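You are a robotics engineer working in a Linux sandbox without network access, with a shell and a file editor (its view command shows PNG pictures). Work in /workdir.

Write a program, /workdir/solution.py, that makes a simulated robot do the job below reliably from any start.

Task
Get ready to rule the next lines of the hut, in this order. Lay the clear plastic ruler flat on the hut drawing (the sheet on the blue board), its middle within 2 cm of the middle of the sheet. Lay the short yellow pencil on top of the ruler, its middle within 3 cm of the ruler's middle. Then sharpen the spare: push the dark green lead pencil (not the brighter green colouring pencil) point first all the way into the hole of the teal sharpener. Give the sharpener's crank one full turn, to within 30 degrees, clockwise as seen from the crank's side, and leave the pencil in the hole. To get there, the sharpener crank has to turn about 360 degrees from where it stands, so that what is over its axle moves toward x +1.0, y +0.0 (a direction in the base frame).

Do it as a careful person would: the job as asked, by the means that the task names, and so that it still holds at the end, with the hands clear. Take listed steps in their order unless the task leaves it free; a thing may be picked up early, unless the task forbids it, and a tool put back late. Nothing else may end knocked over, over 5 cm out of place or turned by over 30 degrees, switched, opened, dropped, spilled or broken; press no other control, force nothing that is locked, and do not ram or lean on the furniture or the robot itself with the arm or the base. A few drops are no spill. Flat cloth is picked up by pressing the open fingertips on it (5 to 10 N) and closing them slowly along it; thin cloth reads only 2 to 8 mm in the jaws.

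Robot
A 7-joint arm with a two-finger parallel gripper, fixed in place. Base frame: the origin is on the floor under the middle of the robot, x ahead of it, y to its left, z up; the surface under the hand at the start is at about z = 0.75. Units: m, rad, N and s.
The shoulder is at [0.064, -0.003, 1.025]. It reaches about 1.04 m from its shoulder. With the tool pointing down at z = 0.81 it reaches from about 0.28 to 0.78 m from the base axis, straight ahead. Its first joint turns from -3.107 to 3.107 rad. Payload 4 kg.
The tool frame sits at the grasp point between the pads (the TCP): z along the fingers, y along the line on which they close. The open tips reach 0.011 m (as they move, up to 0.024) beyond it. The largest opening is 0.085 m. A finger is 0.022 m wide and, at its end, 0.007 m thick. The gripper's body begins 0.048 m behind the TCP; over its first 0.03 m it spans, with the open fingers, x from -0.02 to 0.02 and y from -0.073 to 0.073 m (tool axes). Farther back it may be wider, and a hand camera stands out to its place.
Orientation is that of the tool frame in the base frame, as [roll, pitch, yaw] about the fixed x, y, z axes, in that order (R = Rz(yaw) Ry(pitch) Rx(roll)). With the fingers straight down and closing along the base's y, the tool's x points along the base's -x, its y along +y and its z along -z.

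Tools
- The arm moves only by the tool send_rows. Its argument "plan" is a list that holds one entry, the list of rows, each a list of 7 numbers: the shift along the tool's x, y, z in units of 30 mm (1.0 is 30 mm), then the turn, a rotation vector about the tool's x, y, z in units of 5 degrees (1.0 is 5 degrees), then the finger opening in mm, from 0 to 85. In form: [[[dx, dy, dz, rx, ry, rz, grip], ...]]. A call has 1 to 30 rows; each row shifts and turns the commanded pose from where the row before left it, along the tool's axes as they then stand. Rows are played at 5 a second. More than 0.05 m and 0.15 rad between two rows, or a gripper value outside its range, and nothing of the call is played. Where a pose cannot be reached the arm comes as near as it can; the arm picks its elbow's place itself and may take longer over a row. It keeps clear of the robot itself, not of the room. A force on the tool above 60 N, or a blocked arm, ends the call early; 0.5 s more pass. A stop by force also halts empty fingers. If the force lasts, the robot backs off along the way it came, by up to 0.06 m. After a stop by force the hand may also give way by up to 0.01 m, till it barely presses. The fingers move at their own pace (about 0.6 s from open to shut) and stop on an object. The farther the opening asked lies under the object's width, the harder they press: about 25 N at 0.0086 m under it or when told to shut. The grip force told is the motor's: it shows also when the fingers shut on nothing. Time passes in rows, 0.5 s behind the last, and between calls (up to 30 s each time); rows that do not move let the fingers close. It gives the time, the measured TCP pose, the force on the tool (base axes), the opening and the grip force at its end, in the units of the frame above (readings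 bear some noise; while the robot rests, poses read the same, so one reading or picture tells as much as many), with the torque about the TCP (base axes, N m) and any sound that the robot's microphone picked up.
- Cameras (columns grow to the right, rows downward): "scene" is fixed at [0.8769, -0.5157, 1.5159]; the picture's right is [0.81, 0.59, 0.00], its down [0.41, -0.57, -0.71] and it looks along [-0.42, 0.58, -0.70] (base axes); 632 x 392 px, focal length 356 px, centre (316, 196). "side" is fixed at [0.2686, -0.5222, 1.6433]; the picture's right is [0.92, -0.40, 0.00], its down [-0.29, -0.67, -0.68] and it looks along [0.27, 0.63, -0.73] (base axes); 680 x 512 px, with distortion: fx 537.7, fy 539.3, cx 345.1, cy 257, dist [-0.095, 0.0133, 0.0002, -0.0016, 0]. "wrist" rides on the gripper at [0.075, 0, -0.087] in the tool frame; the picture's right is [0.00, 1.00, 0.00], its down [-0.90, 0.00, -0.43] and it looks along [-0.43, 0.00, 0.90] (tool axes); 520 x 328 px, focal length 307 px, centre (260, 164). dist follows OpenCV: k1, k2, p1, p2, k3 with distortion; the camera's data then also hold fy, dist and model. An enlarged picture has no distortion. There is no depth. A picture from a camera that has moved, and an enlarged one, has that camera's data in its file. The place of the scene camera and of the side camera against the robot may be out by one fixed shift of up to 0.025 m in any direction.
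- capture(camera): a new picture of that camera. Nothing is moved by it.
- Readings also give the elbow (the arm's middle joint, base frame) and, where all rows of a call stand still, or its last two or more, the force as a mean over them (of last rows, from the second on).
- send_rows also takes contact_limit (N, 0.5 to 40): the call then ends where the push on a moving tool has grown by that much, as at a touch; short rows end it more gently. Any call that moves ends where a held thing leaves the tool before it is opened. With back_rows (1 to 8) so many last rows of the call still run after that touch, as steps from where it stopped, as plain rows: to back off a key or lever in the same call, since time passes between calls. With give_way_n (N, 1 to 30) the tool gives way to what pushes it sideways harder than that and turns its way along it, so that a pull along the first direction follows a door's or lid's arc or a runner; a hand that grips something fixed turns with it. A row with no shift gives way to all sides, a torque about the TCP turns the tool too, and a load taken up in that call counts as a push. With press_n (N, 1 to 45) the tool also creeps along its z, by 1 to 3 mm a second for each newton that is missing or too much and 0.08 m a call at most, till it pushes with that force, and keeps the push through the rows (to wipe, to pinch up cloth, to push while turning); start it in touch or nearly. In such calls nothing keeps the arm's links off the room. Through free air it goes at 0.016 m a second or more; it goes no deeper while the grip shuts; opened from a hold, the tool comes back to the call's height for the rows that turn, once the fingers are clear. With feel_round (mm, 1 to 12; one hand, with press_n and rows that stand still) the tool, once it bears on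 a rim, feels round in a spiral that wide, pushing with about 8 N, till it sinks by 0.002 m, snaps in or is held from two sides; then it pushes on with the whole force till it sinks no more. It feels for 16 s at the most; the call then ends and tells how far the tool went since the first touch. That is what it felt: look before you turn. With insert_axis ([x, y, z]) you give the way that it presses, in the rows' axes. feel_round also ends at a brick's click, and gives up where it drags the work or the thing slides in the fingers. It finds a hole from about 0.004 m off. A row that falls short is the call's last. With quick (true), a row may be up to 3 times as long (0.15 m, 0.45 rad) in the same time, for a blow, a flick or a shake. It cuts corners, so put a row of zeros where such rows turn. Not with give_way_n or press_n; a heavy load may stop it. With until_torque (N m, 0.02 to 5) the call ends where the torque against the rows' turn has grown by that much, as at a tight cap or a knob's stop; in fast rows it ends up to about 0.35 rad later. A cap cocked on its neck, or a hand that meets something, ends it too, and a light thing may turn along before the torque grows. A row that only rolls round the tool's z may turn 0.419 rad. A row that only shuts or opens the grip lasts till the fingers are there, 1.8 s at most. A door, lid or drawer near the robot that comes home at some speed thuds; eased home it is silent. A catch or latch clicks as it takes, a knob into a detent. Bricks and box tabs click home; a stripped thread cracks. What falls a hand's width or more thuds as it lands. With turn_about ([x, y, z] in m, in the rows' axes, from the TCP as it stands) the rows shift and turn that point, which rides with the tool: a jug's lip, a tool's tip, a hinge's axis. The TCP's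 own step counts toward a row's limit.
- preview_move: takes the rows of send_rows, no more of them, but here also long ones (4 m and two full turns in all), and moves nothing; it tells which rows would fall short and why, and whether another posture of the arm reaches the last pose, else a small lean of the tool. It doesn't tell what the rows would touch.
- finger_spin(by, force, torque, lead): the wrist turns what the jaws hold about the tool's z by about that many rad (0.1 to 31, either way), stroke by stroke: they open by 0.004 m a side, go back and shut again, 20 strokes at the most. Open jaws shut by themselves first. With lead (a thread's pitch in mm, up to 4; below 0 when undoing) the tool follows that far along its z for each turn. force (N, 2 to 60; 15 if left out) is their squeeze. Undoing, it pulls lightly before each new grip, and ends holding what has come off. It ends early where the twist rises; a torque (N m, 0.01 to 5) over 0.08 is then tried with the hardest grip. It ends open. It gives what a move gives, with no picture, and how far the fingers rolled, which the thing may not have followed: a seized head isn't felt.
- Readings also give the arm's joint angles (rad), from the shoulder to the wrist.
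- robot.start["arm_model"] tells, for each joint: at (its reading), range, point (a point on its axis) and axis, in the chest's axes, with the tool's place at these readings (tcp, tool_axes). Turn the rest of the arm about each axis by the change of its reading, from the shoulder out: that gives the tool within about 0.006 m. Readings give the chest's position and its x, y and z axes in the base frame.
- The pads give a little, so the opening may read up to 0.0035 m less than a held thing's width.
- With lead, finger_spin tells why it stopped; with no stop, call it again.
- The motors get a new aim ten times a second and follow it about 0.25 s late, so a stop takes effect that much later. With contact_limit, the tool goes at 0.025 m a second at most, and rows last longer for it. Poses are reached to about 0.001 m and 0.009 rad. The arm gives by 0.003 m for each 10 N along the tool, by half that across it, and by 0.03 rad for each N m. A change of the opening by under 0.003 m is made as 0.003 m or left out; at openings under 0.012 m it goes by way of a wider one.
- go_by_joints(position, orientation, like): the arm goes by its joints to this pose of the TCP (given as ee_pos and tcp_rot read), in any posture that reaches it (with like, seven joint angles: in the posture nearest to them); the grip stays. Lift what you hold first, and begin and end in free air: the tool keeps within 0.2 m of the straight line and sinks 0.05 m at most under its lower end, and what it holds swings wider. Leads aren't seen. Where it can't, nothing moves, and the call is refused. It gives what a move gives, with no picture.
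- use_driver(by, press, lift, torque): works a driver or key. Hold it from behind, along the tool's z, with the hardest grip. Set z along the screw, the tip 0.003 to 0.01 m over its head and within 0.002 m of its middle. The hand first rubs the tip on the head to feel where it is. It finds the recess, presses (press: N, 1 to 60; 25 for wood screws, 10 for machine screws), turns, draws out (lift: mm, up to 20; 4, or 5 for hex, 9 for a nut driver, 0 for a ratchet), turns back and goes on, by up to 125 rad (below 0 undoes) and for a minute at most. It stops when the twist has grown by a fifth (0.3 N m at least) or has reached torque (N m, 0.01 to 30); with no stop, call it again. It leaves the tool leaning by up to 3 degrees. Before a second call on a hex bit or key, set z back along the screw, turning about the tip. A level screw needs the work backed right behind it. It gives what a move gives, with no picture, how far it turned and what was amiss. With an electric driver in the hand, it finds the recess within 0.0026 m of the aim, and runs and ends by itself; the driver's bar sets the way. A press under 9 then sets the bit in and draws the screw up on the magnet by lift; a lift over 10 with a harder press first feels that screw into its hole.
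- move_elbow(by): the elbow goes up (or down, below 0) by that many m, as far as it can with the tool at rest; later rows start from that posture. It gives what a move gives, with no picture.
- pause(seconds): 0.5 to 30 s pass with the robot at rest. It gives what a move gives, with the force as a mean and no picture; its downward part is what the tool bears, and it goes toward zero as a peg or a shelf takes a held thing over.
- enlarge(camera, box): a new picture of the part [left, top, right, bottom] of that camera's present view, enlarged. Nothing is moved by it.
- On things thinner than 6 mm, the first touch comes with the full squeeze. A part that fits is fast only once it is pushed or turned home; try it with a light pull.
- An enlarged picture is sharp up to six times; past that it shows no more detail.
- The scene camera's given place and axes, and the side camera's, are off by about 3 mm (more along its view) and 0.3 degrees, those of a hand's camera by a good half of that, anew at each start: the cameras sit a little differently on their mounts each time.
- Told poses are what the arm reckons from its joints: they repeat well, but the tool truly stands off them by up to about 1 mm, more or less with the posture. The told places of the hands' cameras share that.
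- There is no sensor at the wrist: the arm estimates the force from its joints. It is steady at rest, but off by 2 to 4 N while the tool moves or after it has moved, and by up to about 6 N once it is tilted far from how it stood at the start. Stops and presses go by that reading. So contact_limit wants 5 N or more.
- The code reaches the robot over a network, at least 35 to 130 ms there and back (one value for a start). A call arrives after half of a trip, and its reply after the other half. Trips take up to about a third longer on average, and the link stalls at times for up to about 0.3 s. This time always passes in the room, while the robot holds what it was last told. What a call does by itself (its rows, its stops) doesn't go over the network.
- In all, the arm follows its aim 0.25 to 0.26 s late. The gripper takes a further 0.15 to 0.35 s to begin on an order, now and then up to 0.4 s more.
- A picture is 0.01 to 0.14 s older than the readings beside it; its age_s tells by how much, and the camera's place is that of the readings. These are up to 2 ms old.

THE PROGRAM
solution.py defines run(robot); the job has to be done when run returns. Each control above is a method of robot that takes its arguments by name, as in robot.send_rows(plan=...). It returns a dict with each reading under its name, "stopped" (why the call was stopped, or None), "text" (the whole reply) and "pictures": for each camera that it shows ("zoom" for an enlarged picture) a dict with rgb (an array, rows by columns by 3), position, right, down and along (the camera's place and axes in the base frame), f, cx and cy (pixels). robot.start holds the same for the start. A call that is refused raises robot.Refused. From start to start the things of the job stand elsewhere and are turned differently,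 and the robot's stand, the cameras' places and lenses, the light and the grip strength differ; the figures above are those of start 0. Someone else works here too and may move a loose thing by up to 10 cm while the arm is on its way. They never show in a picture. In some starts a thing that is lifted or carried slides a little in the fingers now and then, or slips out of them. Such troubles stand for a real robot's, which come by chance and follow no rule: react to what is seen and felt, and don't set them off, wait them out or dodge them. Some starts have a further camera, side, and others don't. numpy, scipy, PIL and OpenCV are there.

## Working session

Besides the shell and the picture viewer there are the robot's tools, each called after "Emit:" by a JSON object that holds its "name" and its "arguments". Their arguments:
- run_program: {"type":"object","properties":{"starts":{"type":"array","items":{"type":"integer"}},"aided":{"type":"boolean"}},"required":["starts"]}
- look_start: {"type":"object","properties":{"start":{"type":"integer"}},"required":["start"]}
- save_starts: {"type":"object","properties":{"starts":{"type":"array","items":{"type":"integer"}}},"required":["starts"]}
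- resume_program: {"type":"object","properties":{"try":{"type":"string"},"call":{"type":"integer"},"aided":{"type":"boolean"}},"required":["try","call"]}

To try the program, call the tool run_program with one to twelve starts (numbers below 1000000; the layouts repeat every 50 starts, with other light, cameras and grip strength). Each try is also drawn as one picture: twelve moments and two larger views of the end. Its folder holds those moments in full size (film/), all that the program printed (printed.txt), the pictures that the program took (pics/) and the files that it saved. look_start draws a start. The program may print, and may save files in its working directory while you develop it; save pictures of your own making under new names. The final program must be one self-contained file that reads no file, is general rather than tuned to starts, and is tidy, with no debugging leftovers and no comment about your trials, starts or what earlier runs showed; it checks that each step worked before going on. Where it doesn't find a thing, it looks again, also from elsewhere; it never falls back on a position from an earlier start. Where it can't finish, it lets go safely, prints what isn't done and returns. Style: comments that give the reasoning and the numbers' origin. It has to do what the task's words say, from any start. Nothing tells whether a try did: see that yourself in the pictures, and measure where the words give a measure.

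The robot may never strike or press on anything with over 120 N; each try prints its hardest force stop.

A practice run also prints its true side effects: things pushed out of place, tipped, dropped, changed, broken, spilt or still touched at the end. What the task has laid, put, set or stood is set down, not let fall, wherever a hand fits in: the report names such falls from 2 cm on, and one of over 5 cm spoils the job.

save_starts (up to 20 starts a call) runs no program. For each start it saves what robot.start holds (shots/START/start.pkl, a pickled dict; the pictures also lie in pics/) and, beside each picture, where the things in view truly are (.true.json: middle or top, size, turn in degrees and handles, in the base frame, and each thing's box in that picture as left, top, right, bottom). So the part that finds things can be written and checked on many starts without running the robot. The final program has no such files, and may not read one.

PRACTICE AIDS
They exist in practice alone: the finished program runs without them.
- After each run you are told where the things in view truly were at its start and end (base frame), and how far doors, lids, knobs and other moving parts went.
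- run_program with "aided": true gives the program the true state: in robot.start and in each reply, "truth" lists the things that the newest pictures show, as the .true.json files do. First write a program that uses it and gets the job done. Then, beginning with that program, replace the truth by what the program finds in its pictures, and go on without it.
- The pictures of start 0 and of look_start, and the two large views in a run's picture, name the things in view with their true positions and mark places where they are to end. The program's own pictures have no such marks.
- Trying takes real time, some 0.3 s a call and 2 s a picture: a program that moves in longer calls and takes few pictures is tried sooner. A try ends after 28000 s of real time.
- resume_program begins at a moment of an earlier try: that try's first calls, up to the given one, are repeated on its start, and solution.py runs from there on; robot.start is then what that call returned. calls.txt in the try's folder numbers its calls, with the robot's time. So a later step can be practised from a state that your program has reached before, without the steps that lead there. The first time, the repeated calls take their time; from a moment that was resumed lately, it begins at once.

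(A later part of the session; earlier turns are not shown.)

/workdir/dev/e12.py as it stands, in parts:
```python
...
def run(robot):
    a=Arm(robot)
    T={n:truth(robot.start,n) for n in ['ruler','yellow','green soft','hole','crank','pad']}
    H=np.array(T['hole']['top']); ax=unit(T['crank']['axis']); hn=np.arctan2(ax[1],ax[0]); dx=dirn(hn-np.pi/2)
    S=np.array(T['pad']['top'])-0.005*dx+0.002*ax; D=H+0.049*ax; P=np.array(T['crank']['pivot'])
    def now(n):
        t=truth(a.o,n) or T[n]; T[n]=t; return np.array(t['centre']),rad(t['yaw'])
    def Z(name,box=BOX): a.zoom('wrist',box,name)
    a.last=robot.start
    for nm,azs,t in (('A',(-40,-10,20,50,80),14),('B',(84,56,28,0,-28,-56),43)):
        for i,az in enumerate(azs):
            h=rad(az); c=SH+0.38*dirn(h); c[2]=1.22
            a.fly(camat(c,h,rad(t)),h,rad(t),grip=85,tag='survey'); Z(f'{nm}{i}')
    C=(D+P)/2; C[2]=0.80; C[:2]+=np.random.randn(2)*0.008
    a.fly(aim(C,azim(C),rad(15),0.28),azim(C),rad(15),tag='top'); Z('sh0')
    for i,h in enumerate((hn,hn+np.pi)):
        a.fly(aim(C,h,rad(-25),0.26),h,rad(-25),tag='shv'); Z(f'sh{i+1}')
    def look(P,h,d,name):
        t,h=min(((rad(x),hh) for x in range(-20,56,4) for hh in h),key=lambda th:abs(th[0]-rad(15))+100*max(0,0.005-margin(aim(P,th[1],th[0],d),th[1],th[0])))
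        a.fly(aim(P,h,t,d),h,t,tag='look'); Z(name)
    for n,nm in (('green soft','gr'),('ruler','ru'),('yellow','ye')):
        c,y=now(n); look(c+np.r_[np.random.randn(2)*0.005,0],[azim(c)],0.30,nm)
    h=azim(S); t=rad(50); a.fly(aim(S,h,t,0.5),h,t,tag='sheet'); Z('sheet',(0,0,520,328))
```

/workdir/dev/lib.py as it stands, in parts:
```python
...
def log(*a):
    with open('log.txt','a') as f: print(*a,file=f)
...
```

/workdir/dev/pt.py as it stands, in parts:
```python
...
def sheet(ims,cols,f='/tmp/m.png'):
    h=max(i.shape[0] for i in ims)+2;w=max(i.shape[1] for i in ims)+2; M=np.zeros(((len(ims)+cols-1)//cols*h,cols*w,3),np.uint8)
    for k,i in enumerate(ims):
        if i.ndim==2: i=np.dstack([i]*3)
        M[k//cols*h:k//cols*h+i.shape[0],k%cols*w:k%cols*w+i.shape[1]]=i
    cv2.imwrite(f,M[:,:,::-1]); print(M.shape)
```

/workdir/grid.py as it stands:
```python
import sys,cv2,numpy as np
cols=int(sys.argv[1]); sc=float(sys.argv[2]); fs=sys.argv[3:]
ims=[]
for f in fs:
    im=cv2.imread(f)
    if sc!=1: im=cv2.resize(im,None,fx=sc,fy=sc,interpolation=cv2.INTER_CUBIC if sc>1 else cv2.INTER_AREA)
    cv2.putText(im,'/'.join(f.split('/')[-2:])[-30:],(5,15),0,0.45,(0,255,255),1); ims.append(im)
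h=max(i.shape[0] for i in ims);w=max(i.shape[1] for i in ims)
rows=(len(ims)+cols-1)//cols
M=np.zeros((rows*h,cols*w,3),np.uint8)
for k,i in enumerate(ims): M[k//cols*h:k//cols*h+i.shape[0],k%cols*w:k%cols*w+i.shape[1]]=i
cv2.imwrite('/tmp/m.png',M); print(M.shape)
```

View /workdir/start0/pics/000_scene.png

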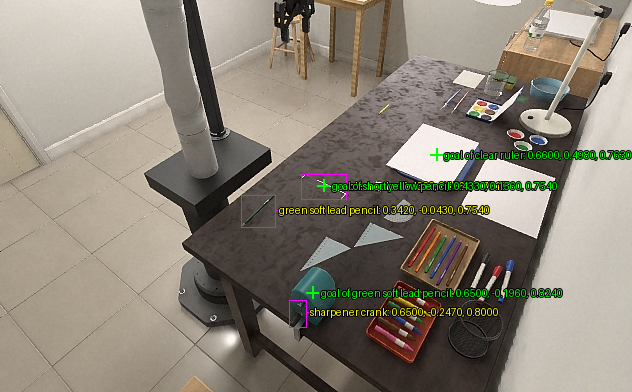

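View /workdir/start0/pics/000_side.png

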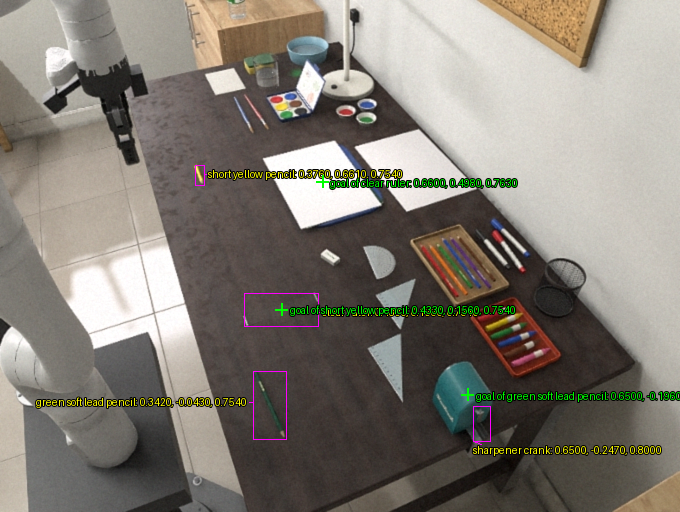

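```bash
cd /workdir; d=runs/017_start104; python grid.py 4 0.75 $d/A{0,1,2,3,4}.png $d/B{0,1,2,3,4,5}.png $d/sheet.png $d/{gr,ru,ye,sh0}.png; python -c "
import pickle
p=pickle.load(open('$d/A0.pkl','rb')); print(p['rgb'].shape,p['f'],p['cx'],p['cy'],[k for k in p])"
```

```text
(984, 1560, 3)
(328, 520, 3) 475.7 260.0 253.7 ['position', 'right', 'down', 'along', 'f', 'cx', 'cy', 'age_s', 'rgb', 'ee', 'w', 'truth']
```

View /tmp/m.png

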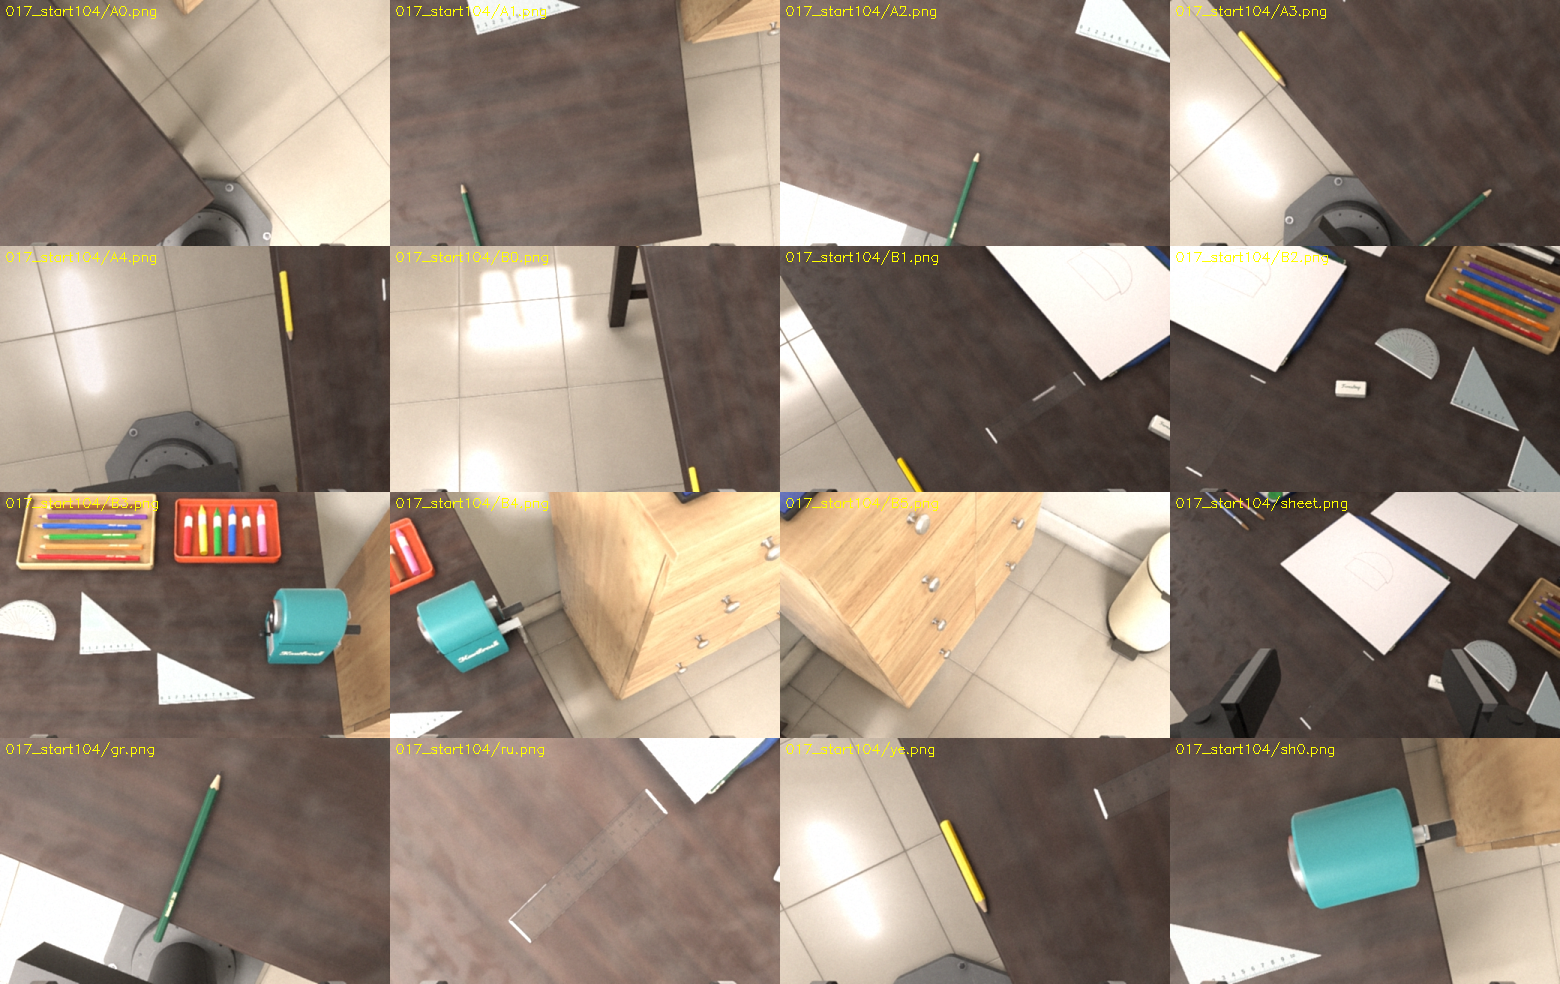

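```bash
cd /workdir; python grid.py 6 0.42 $(for s in 0 1 2 3 4 5 6 7 8 9 12 13 15 17 19 21 24 29 32 38 41 44 46 48; do ls shots/$s/pics/*scene.png; done)
```

```text
(660, 1590, 3)
```

View /tmp/m.png

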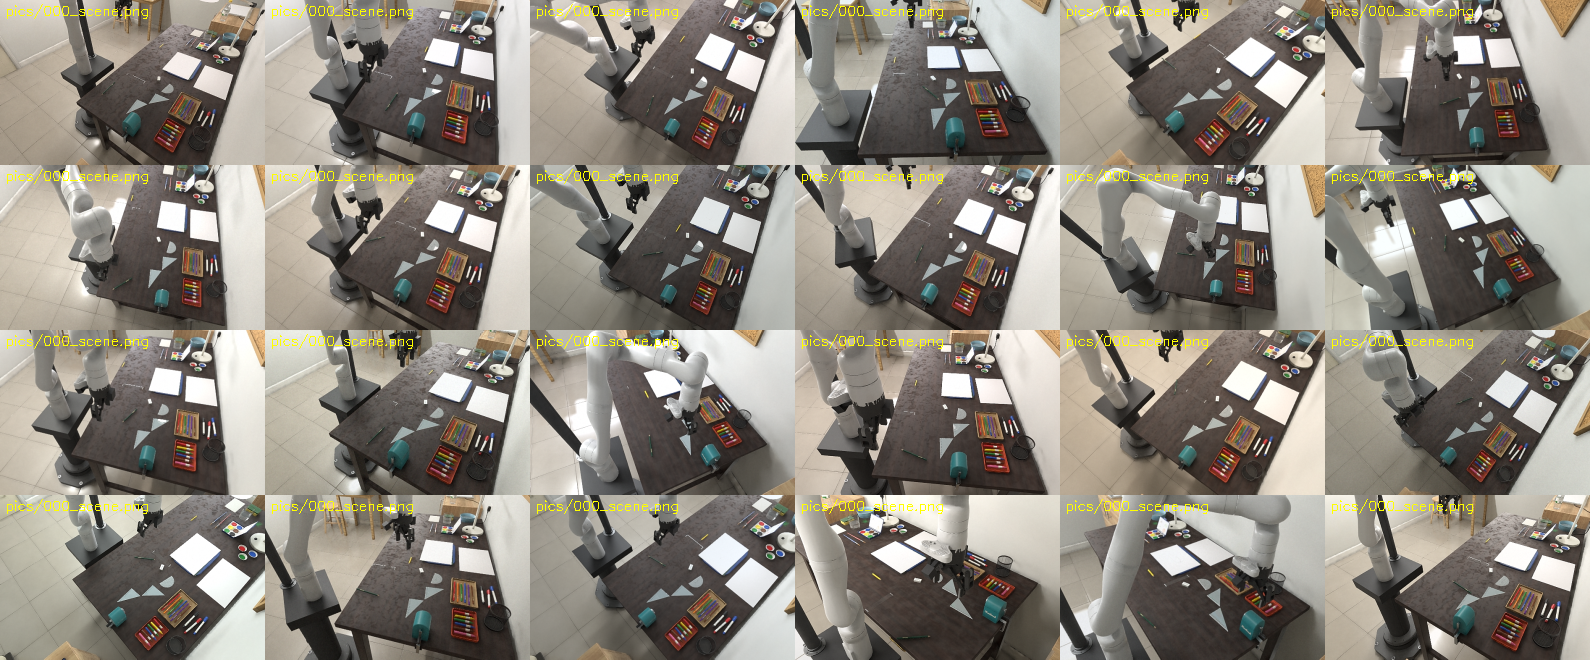

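```bash
cd /workdir; d=runs/016_start19; ls $d runs/014_start9 | tr '\n' ' '; e=runs/014_start9;  python grid.py 4 0.75 $d/{ru0a,ru0b,ru_dragged,ru_end,ru_held,ru_over,ru_laid}.png $e/{ye0a,ye0b,ye_over,ye_laid,gr0a,gr0b,gr_pre,gr_left,sh_end}.png
```

```text
runs/014_start9: calls.txt film film.png gr0a.pkl gr0a.png gr0b.pkl gr0b.png gr_grip.pkl gr_grip.png gr_held.pkl gr_held.png gr_in.pkl gr_in.png gr_left.pkl gr_left.png gr_pre.pkl gr_pre.png log.txt pics printed.txt ru0a.pkl ru0a.png ru0b.pkl ru0b.png ru1a.pkl ru1a.png ru1b.pkl ru1b.png ru2a.pkl ru2a.png ru2b.pkl ru2b.png ru_held.pkl ru_held.png ru_laid.pkl ru_laid.png ru_over.pkl ru_over.png sh0.pkl sh0.png sh1.pkl sh1.png sh2.pkl sh2.png sh3.pkl sh3.png sh_end.pkl sh_end.png sheet0.pkl sheet0.png solution.py sv0.pkl sv0.png sv1.pkl sv1.png sv2.pkl sv2.png sv3.pkl sv3.png sv4.pkl sv4.png ye0a.pkl ye0a.png ye0b.pkl ye0b.png ye_held.pkl ye_held.png ye_laid.pkl ye_laid.png ye_over.pkl ye_over.png  runs/016_start19: calls.txt film film.png log.txt pics printed.txt ru0a.pkl ru0a.png ru0b.pkl ru0b.png ru_dragged.pkl ru_dragged.png ru_end.pkl ru_end.png ru_held.pkl ru_held.png ru_laid.pkl ru_laid.png ru_over.pkl ru_over.png solution.py (984, 1560, 3)
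```

View /tmp/m.png

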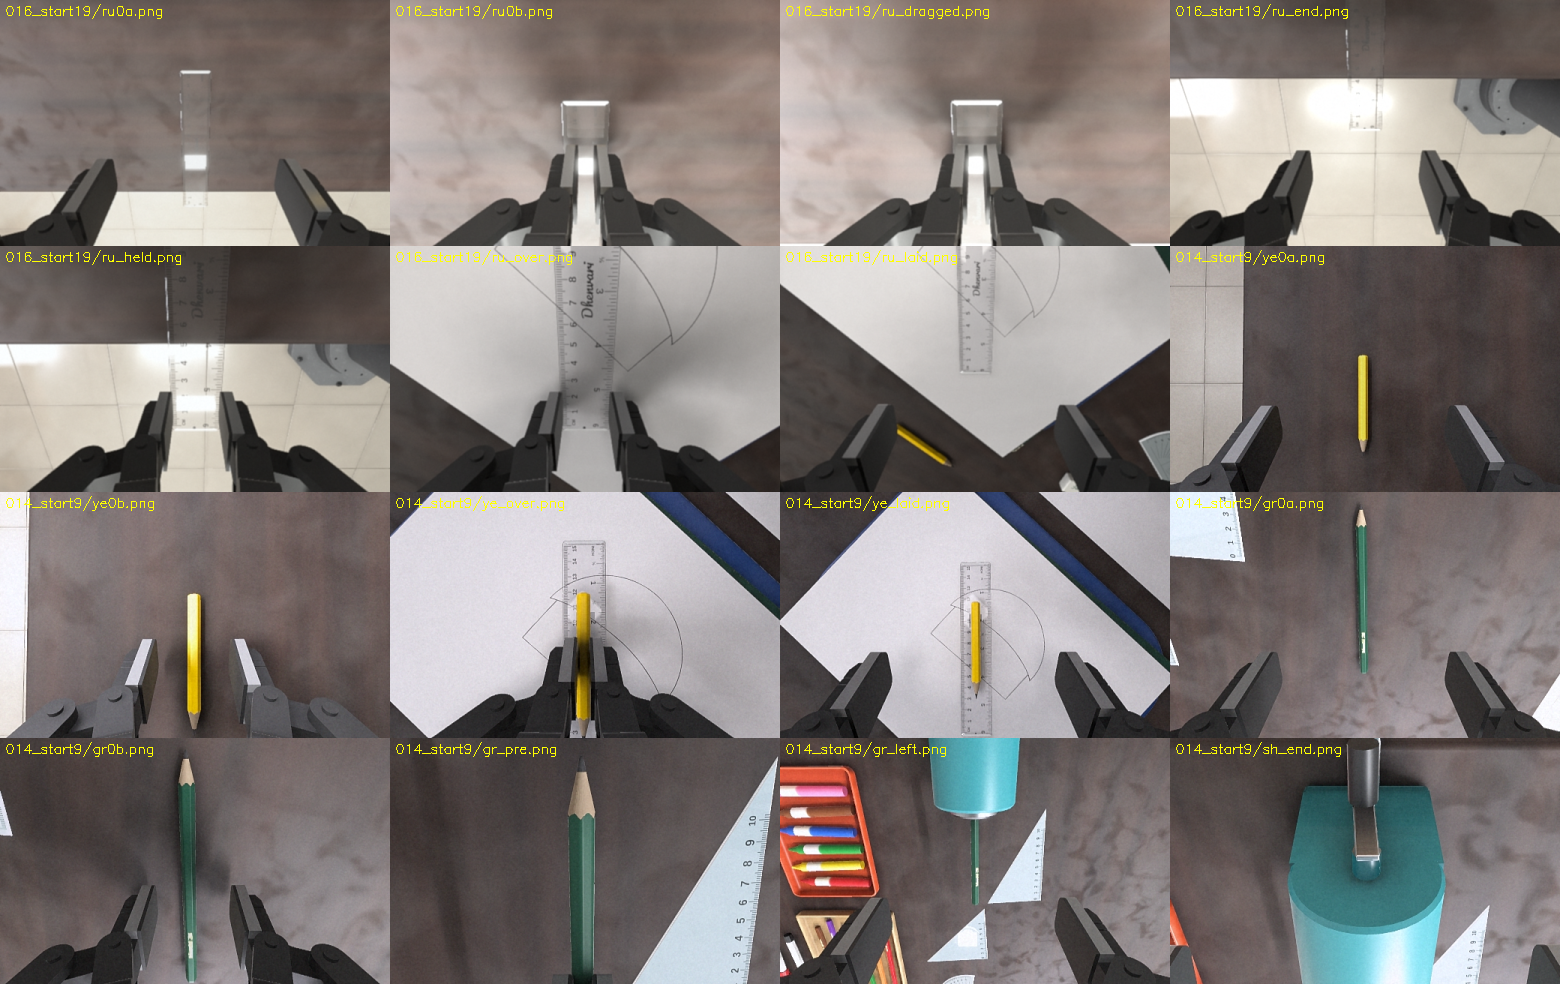

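```bash
cd /workdir; cat > dev/v1.py <<'EOF'
import numpy as np, cv2
from collections import namedtuple
from scipy.optimize import least_squares
UP=np.array([0,0,1.]); rad=np.radians; DESK=0.75
def along(a): return np.array([np.cos(a),np.sin(a),0.])
def wrap(a): return (a+np.pi)%(2*np.pi)-np.pi
def tip_length(w): return np.interp(w,[0.008,0.028,0.04,0.06,0.085],[0.024,0.0233,0.0219,0.0186,0.0107])
def box(x,y,z): return np.array([[a,b,c] for a in x for b in y for c in z])
class Picture:
    def __init__(s,data,p,R,w,offset=np.zeros(3)):
        s.rgb=data['rgb']; s.eye=np.array(data['position'],float)+R@offset; s.R=R
        K=np.array([[data['f'],0,data['cx']-0.5],[0,data['f'],data['cy']-0.5],[0,0,1]])
        s.M=K@np.array([data['right'],data['down'],data['along']]); s.f=data['f']
        s.soft=cv2.GaussianBlur(s.rgb.astype(np.float32),(0,0),0.7)
        s.log=np.log(s.rgb.astype(np.float32)+8)
        s.clear=np.ones(s.rgb.shape[:2],np.uint8)
        t=tip_length(w)
        for side in (1,-1):
            for part in (box((-0.013,0.013),(w/2,w/2+0.013),(t+0.001,t-0.04)),box((-0.021,0.021),(w/2+0.004,w/2+0.055),(t-0.037,-0.055))):
                px=s.project(p+(part*[1,side,1])@R.T)
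                cv2.fillConvexPoly(s.clear,cv2.convexHull(px.round().astype(np.int32)),0)
    def project(s,P):
        q=(np.asarray(P)-s.eye)@s.M.T; return q[...,:2]/q[...,2:]
    def locate(s,px,z):
        px=np.asarray(px,float); d=np.concatenate([px,np.ones_like(px[...,:1])],-1)@np.linalg.inv(s.M).T
        return s.eye+d*((z-s.eye[2])/d[...,2:])
    def plan(s,image,c,a,half,res):
        u,v=along(a),along(a+np.pi/2)
        n=np.round(np.array(half)/res).astype(int); o=c-res*(n[0]*u+n[1]*v)
        H=s.M@np.stack([u*res,v*res,o-s.eye],1)
        return cv2.warpPerspective(image,H,tuple(int(x) for x in 2*n+1),flags=cv2.INTER_LINEAR|cv2.WARP_INVERSE_MAP)
def yellowness(c):
    r,g,b=np.moveaxis(c,-1,0); return (g-b-1.2*np.abs(r-g-0.08*r))/(r+g+30)
def greenness(c):
    r,g,b=np.moveaxis(c,-1,0); return np.minimum(g-r,2.5*(g-b))/(r+g+b+30)
def blobs(mask,least):
    n,lab,st,_=cv2.connectedComponentsWithStats(mask.astype(np.uint8))
    return [np.argwhere(lab==k)[:,::-1] for k in range(1,n) if st[k,4]>=least]
def LP(f,**k):
    import pickle
    d=pickle.load(open(f,'rb')); p=Picture(d,d['ee'][0],d['ee'][1],d['w'],**k); p.truth=d['truth']; return p
def tru(p,n):
    for x in p.truth or []:
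        if n in x['name']: return x
EOF
cat > /tmp/t.py <<'EOF'
import sys; sys.path.insert(0,'dev')
from v1 import *; from pt import sheet
ims=[]
for f in ['016_start19/ru0a','016_start19/ru0b','016_start19/ru_end','016_start19/ru_held','014_start9/ye0b','014_start9/ye_over','014_start9/gr_left','014_start9/gr0b']:
    p=LP(f'runs/{f}.pkl'); im=p.rgb.copy(); e=cv2.morphologyEx(p.clear,cv2.MORPH_GRADIENT,np.ones((2,2),np.uint8)); im[e>0]=(255,0,0); ims.append(im)
for f in ['017_start104/B3','017_start104/B2','014_start9/gr_left','014_start9/ye0b']:
    p=LP(f'runs/{f}.pkl'); im=p.rgb.copy(); im[yellowness(p.soft)>0.12]=(255,0,255); im[greenness(p.soft)>0.04]=(0,255,255); ims.append(im)
sheet([cv2.resize(i,None,fx=.75,fy=.75,interpolation=cv2.INTER_AREA) for i in ims],4)
EOF
python /tmp/t.py
```

```text
(744, 1568, 3)
```

View /tmp/m.png

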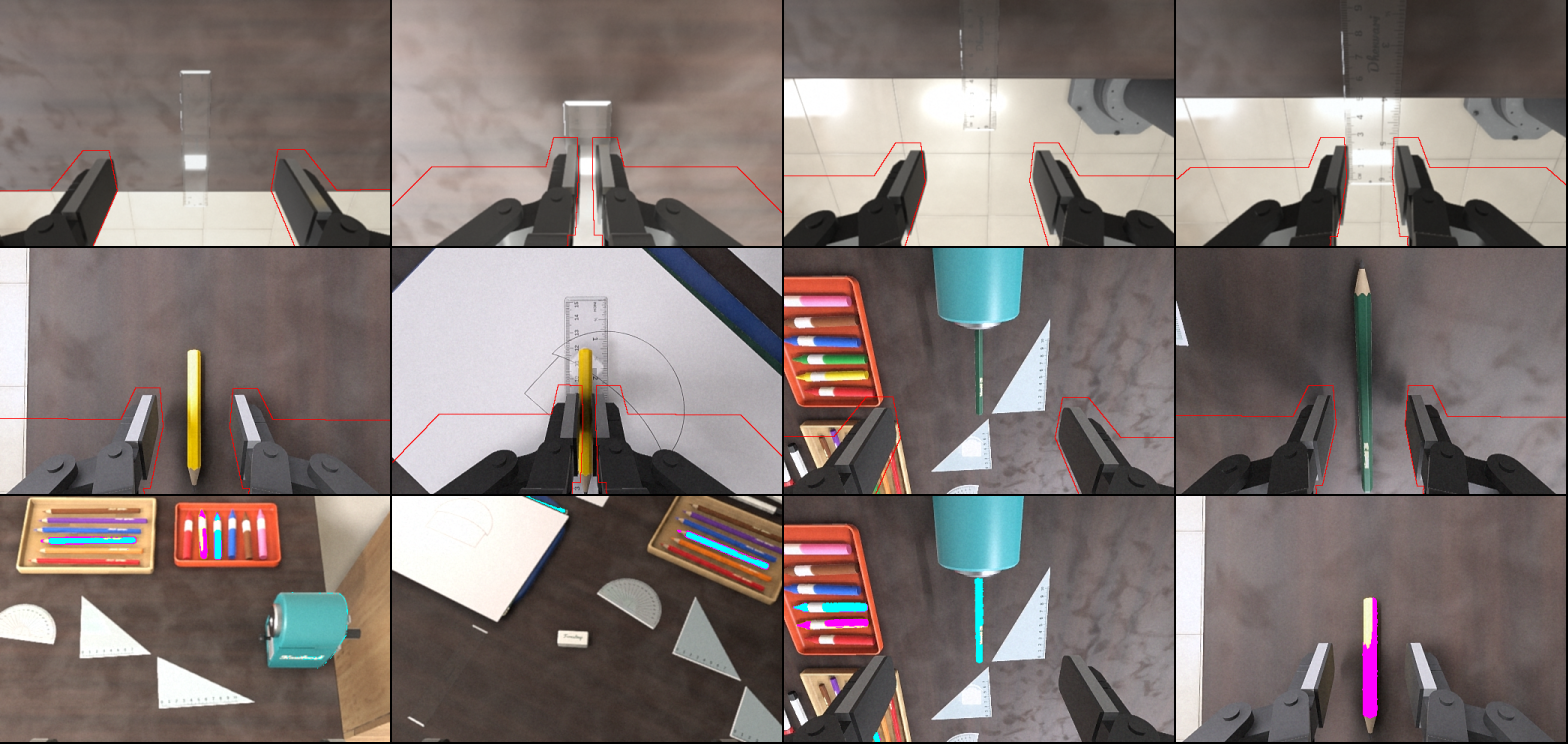

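```bash
cd /workdir; cat > /tmp/t.py <<'EOF'
import sys,glob; sys.path.insert(0,'dev')
from v1 import *; from pt import sheet
ims={'yellow':[],'green soft':[]}
for f in sorted(glob.glob('runs/01[347]*/*.pkl')):
    b=f.split('/')[-1][:-4]
    for n,names in (('yellow',('ye','ye0a','ye0b','ye_laid')),('green soft',('gr','gr0a','gr0b','gr_held'))):
        if b not in names: continue
        p=LP(f); t=tru(p,n)
        if not t: continue
        im=p.plan(p.rgb,np.array(t['centre']),rad(t['yaw']),(0.085,0.012),0.0005).copy(); cv2.putText(im,f.split('start')[1][:-4],(2,10),0,0.35,(255,255,255)); ims[n].append(im)
sheet(ims['yellow']+ims['green soft'],4)
EOF
python /tmp/t.py
```

```text
(1020, 1372, 3)
```

View /tmp/m.png

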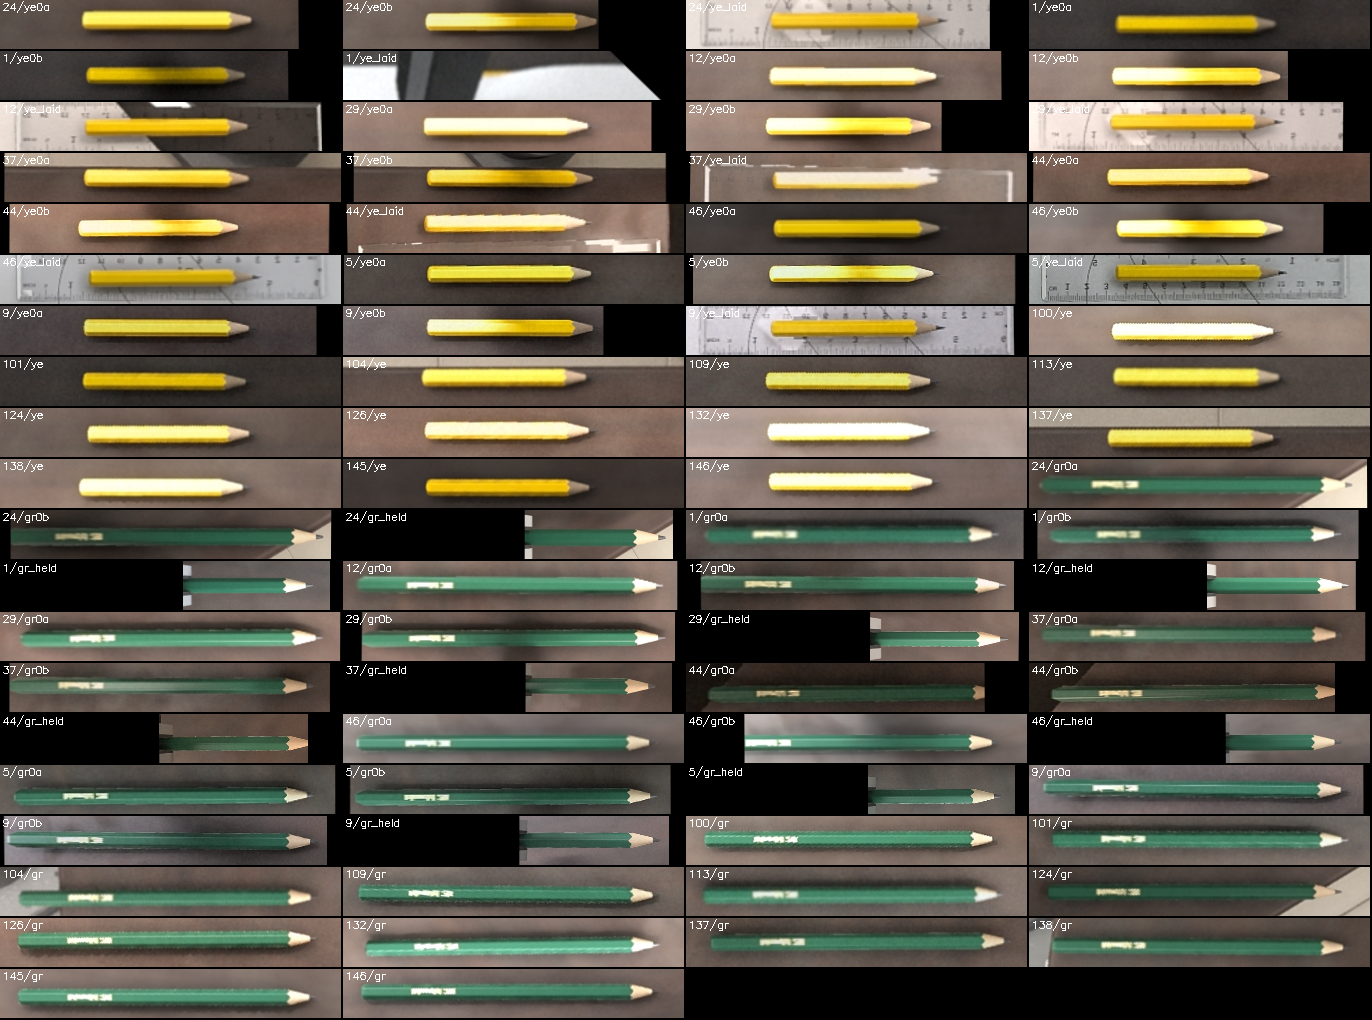

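```bash
cd /workdir; python grid.py 4 0.6 runs/017_start{124,109,145}/B{3,4,5}.png runs/017_start{124,109,145}/B0.png; python - <<'EOF'
import json
j=json.load(open('/workdir/start0/pics/000_wrist.json')); print(j)
print(open('/workdir/runs/017_start100/calls.txt').read()[:600])
import os; print(os.listdir('/workdir/runs/017_start100/pics')[:6])
EOF
```

```text
(591, 1248, 3)
{'position': [0.1717, 0.2863, 1.2231], 'right': [0.0008, 1.0, 0.0011], 'down': [0.9033, -0.0012, 0.4291], 'along': [0.4291, 0.0006, -0.9033], 'f': 307.4, 'cx': 260.0, 'cy': 164.0, 'age_s': 0.042}
1 6.8 s send_rows
2 6.8 s enlarge
3 8.5 s send_rows
4 8.5 s enlarge
5 10.1 s send_rows
6 10.1 s enlarge
7 11.8 s send_rows
8 11.9 s enlarge
9 13.6 s send_rows
10 13.6 s enlarge
11 15.0 s send_rows
12 15.0 s enlarge
13 16.7 s send_rows
14 16.8 s enlarge
15 18.3 s send_rows
16 18.4 s enlarge
17 19.9 s send_rows
18 19.9 s enlarge
19 21.5 s send_rows
20 21.5 s enlarge
21 23.1 s send_rows
22 23.1 s enlarge
23 26.0 s send_rows
24 26.0 s enlarge
25 29.8 s send_rows
26 29.8 s enlarge
27 35.4 s send_rows
28 35.4 s enlarge
29 39.3 s send_rows
30 39.3 s enlarge
31 41.8 s send_rows
32 41.8 s enlarge
33 46
['021_zoom.png', '007_zoom.json', '012_zoom.json', '033_zoom.png', '000_scene.png', '044_zoom.png']
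```

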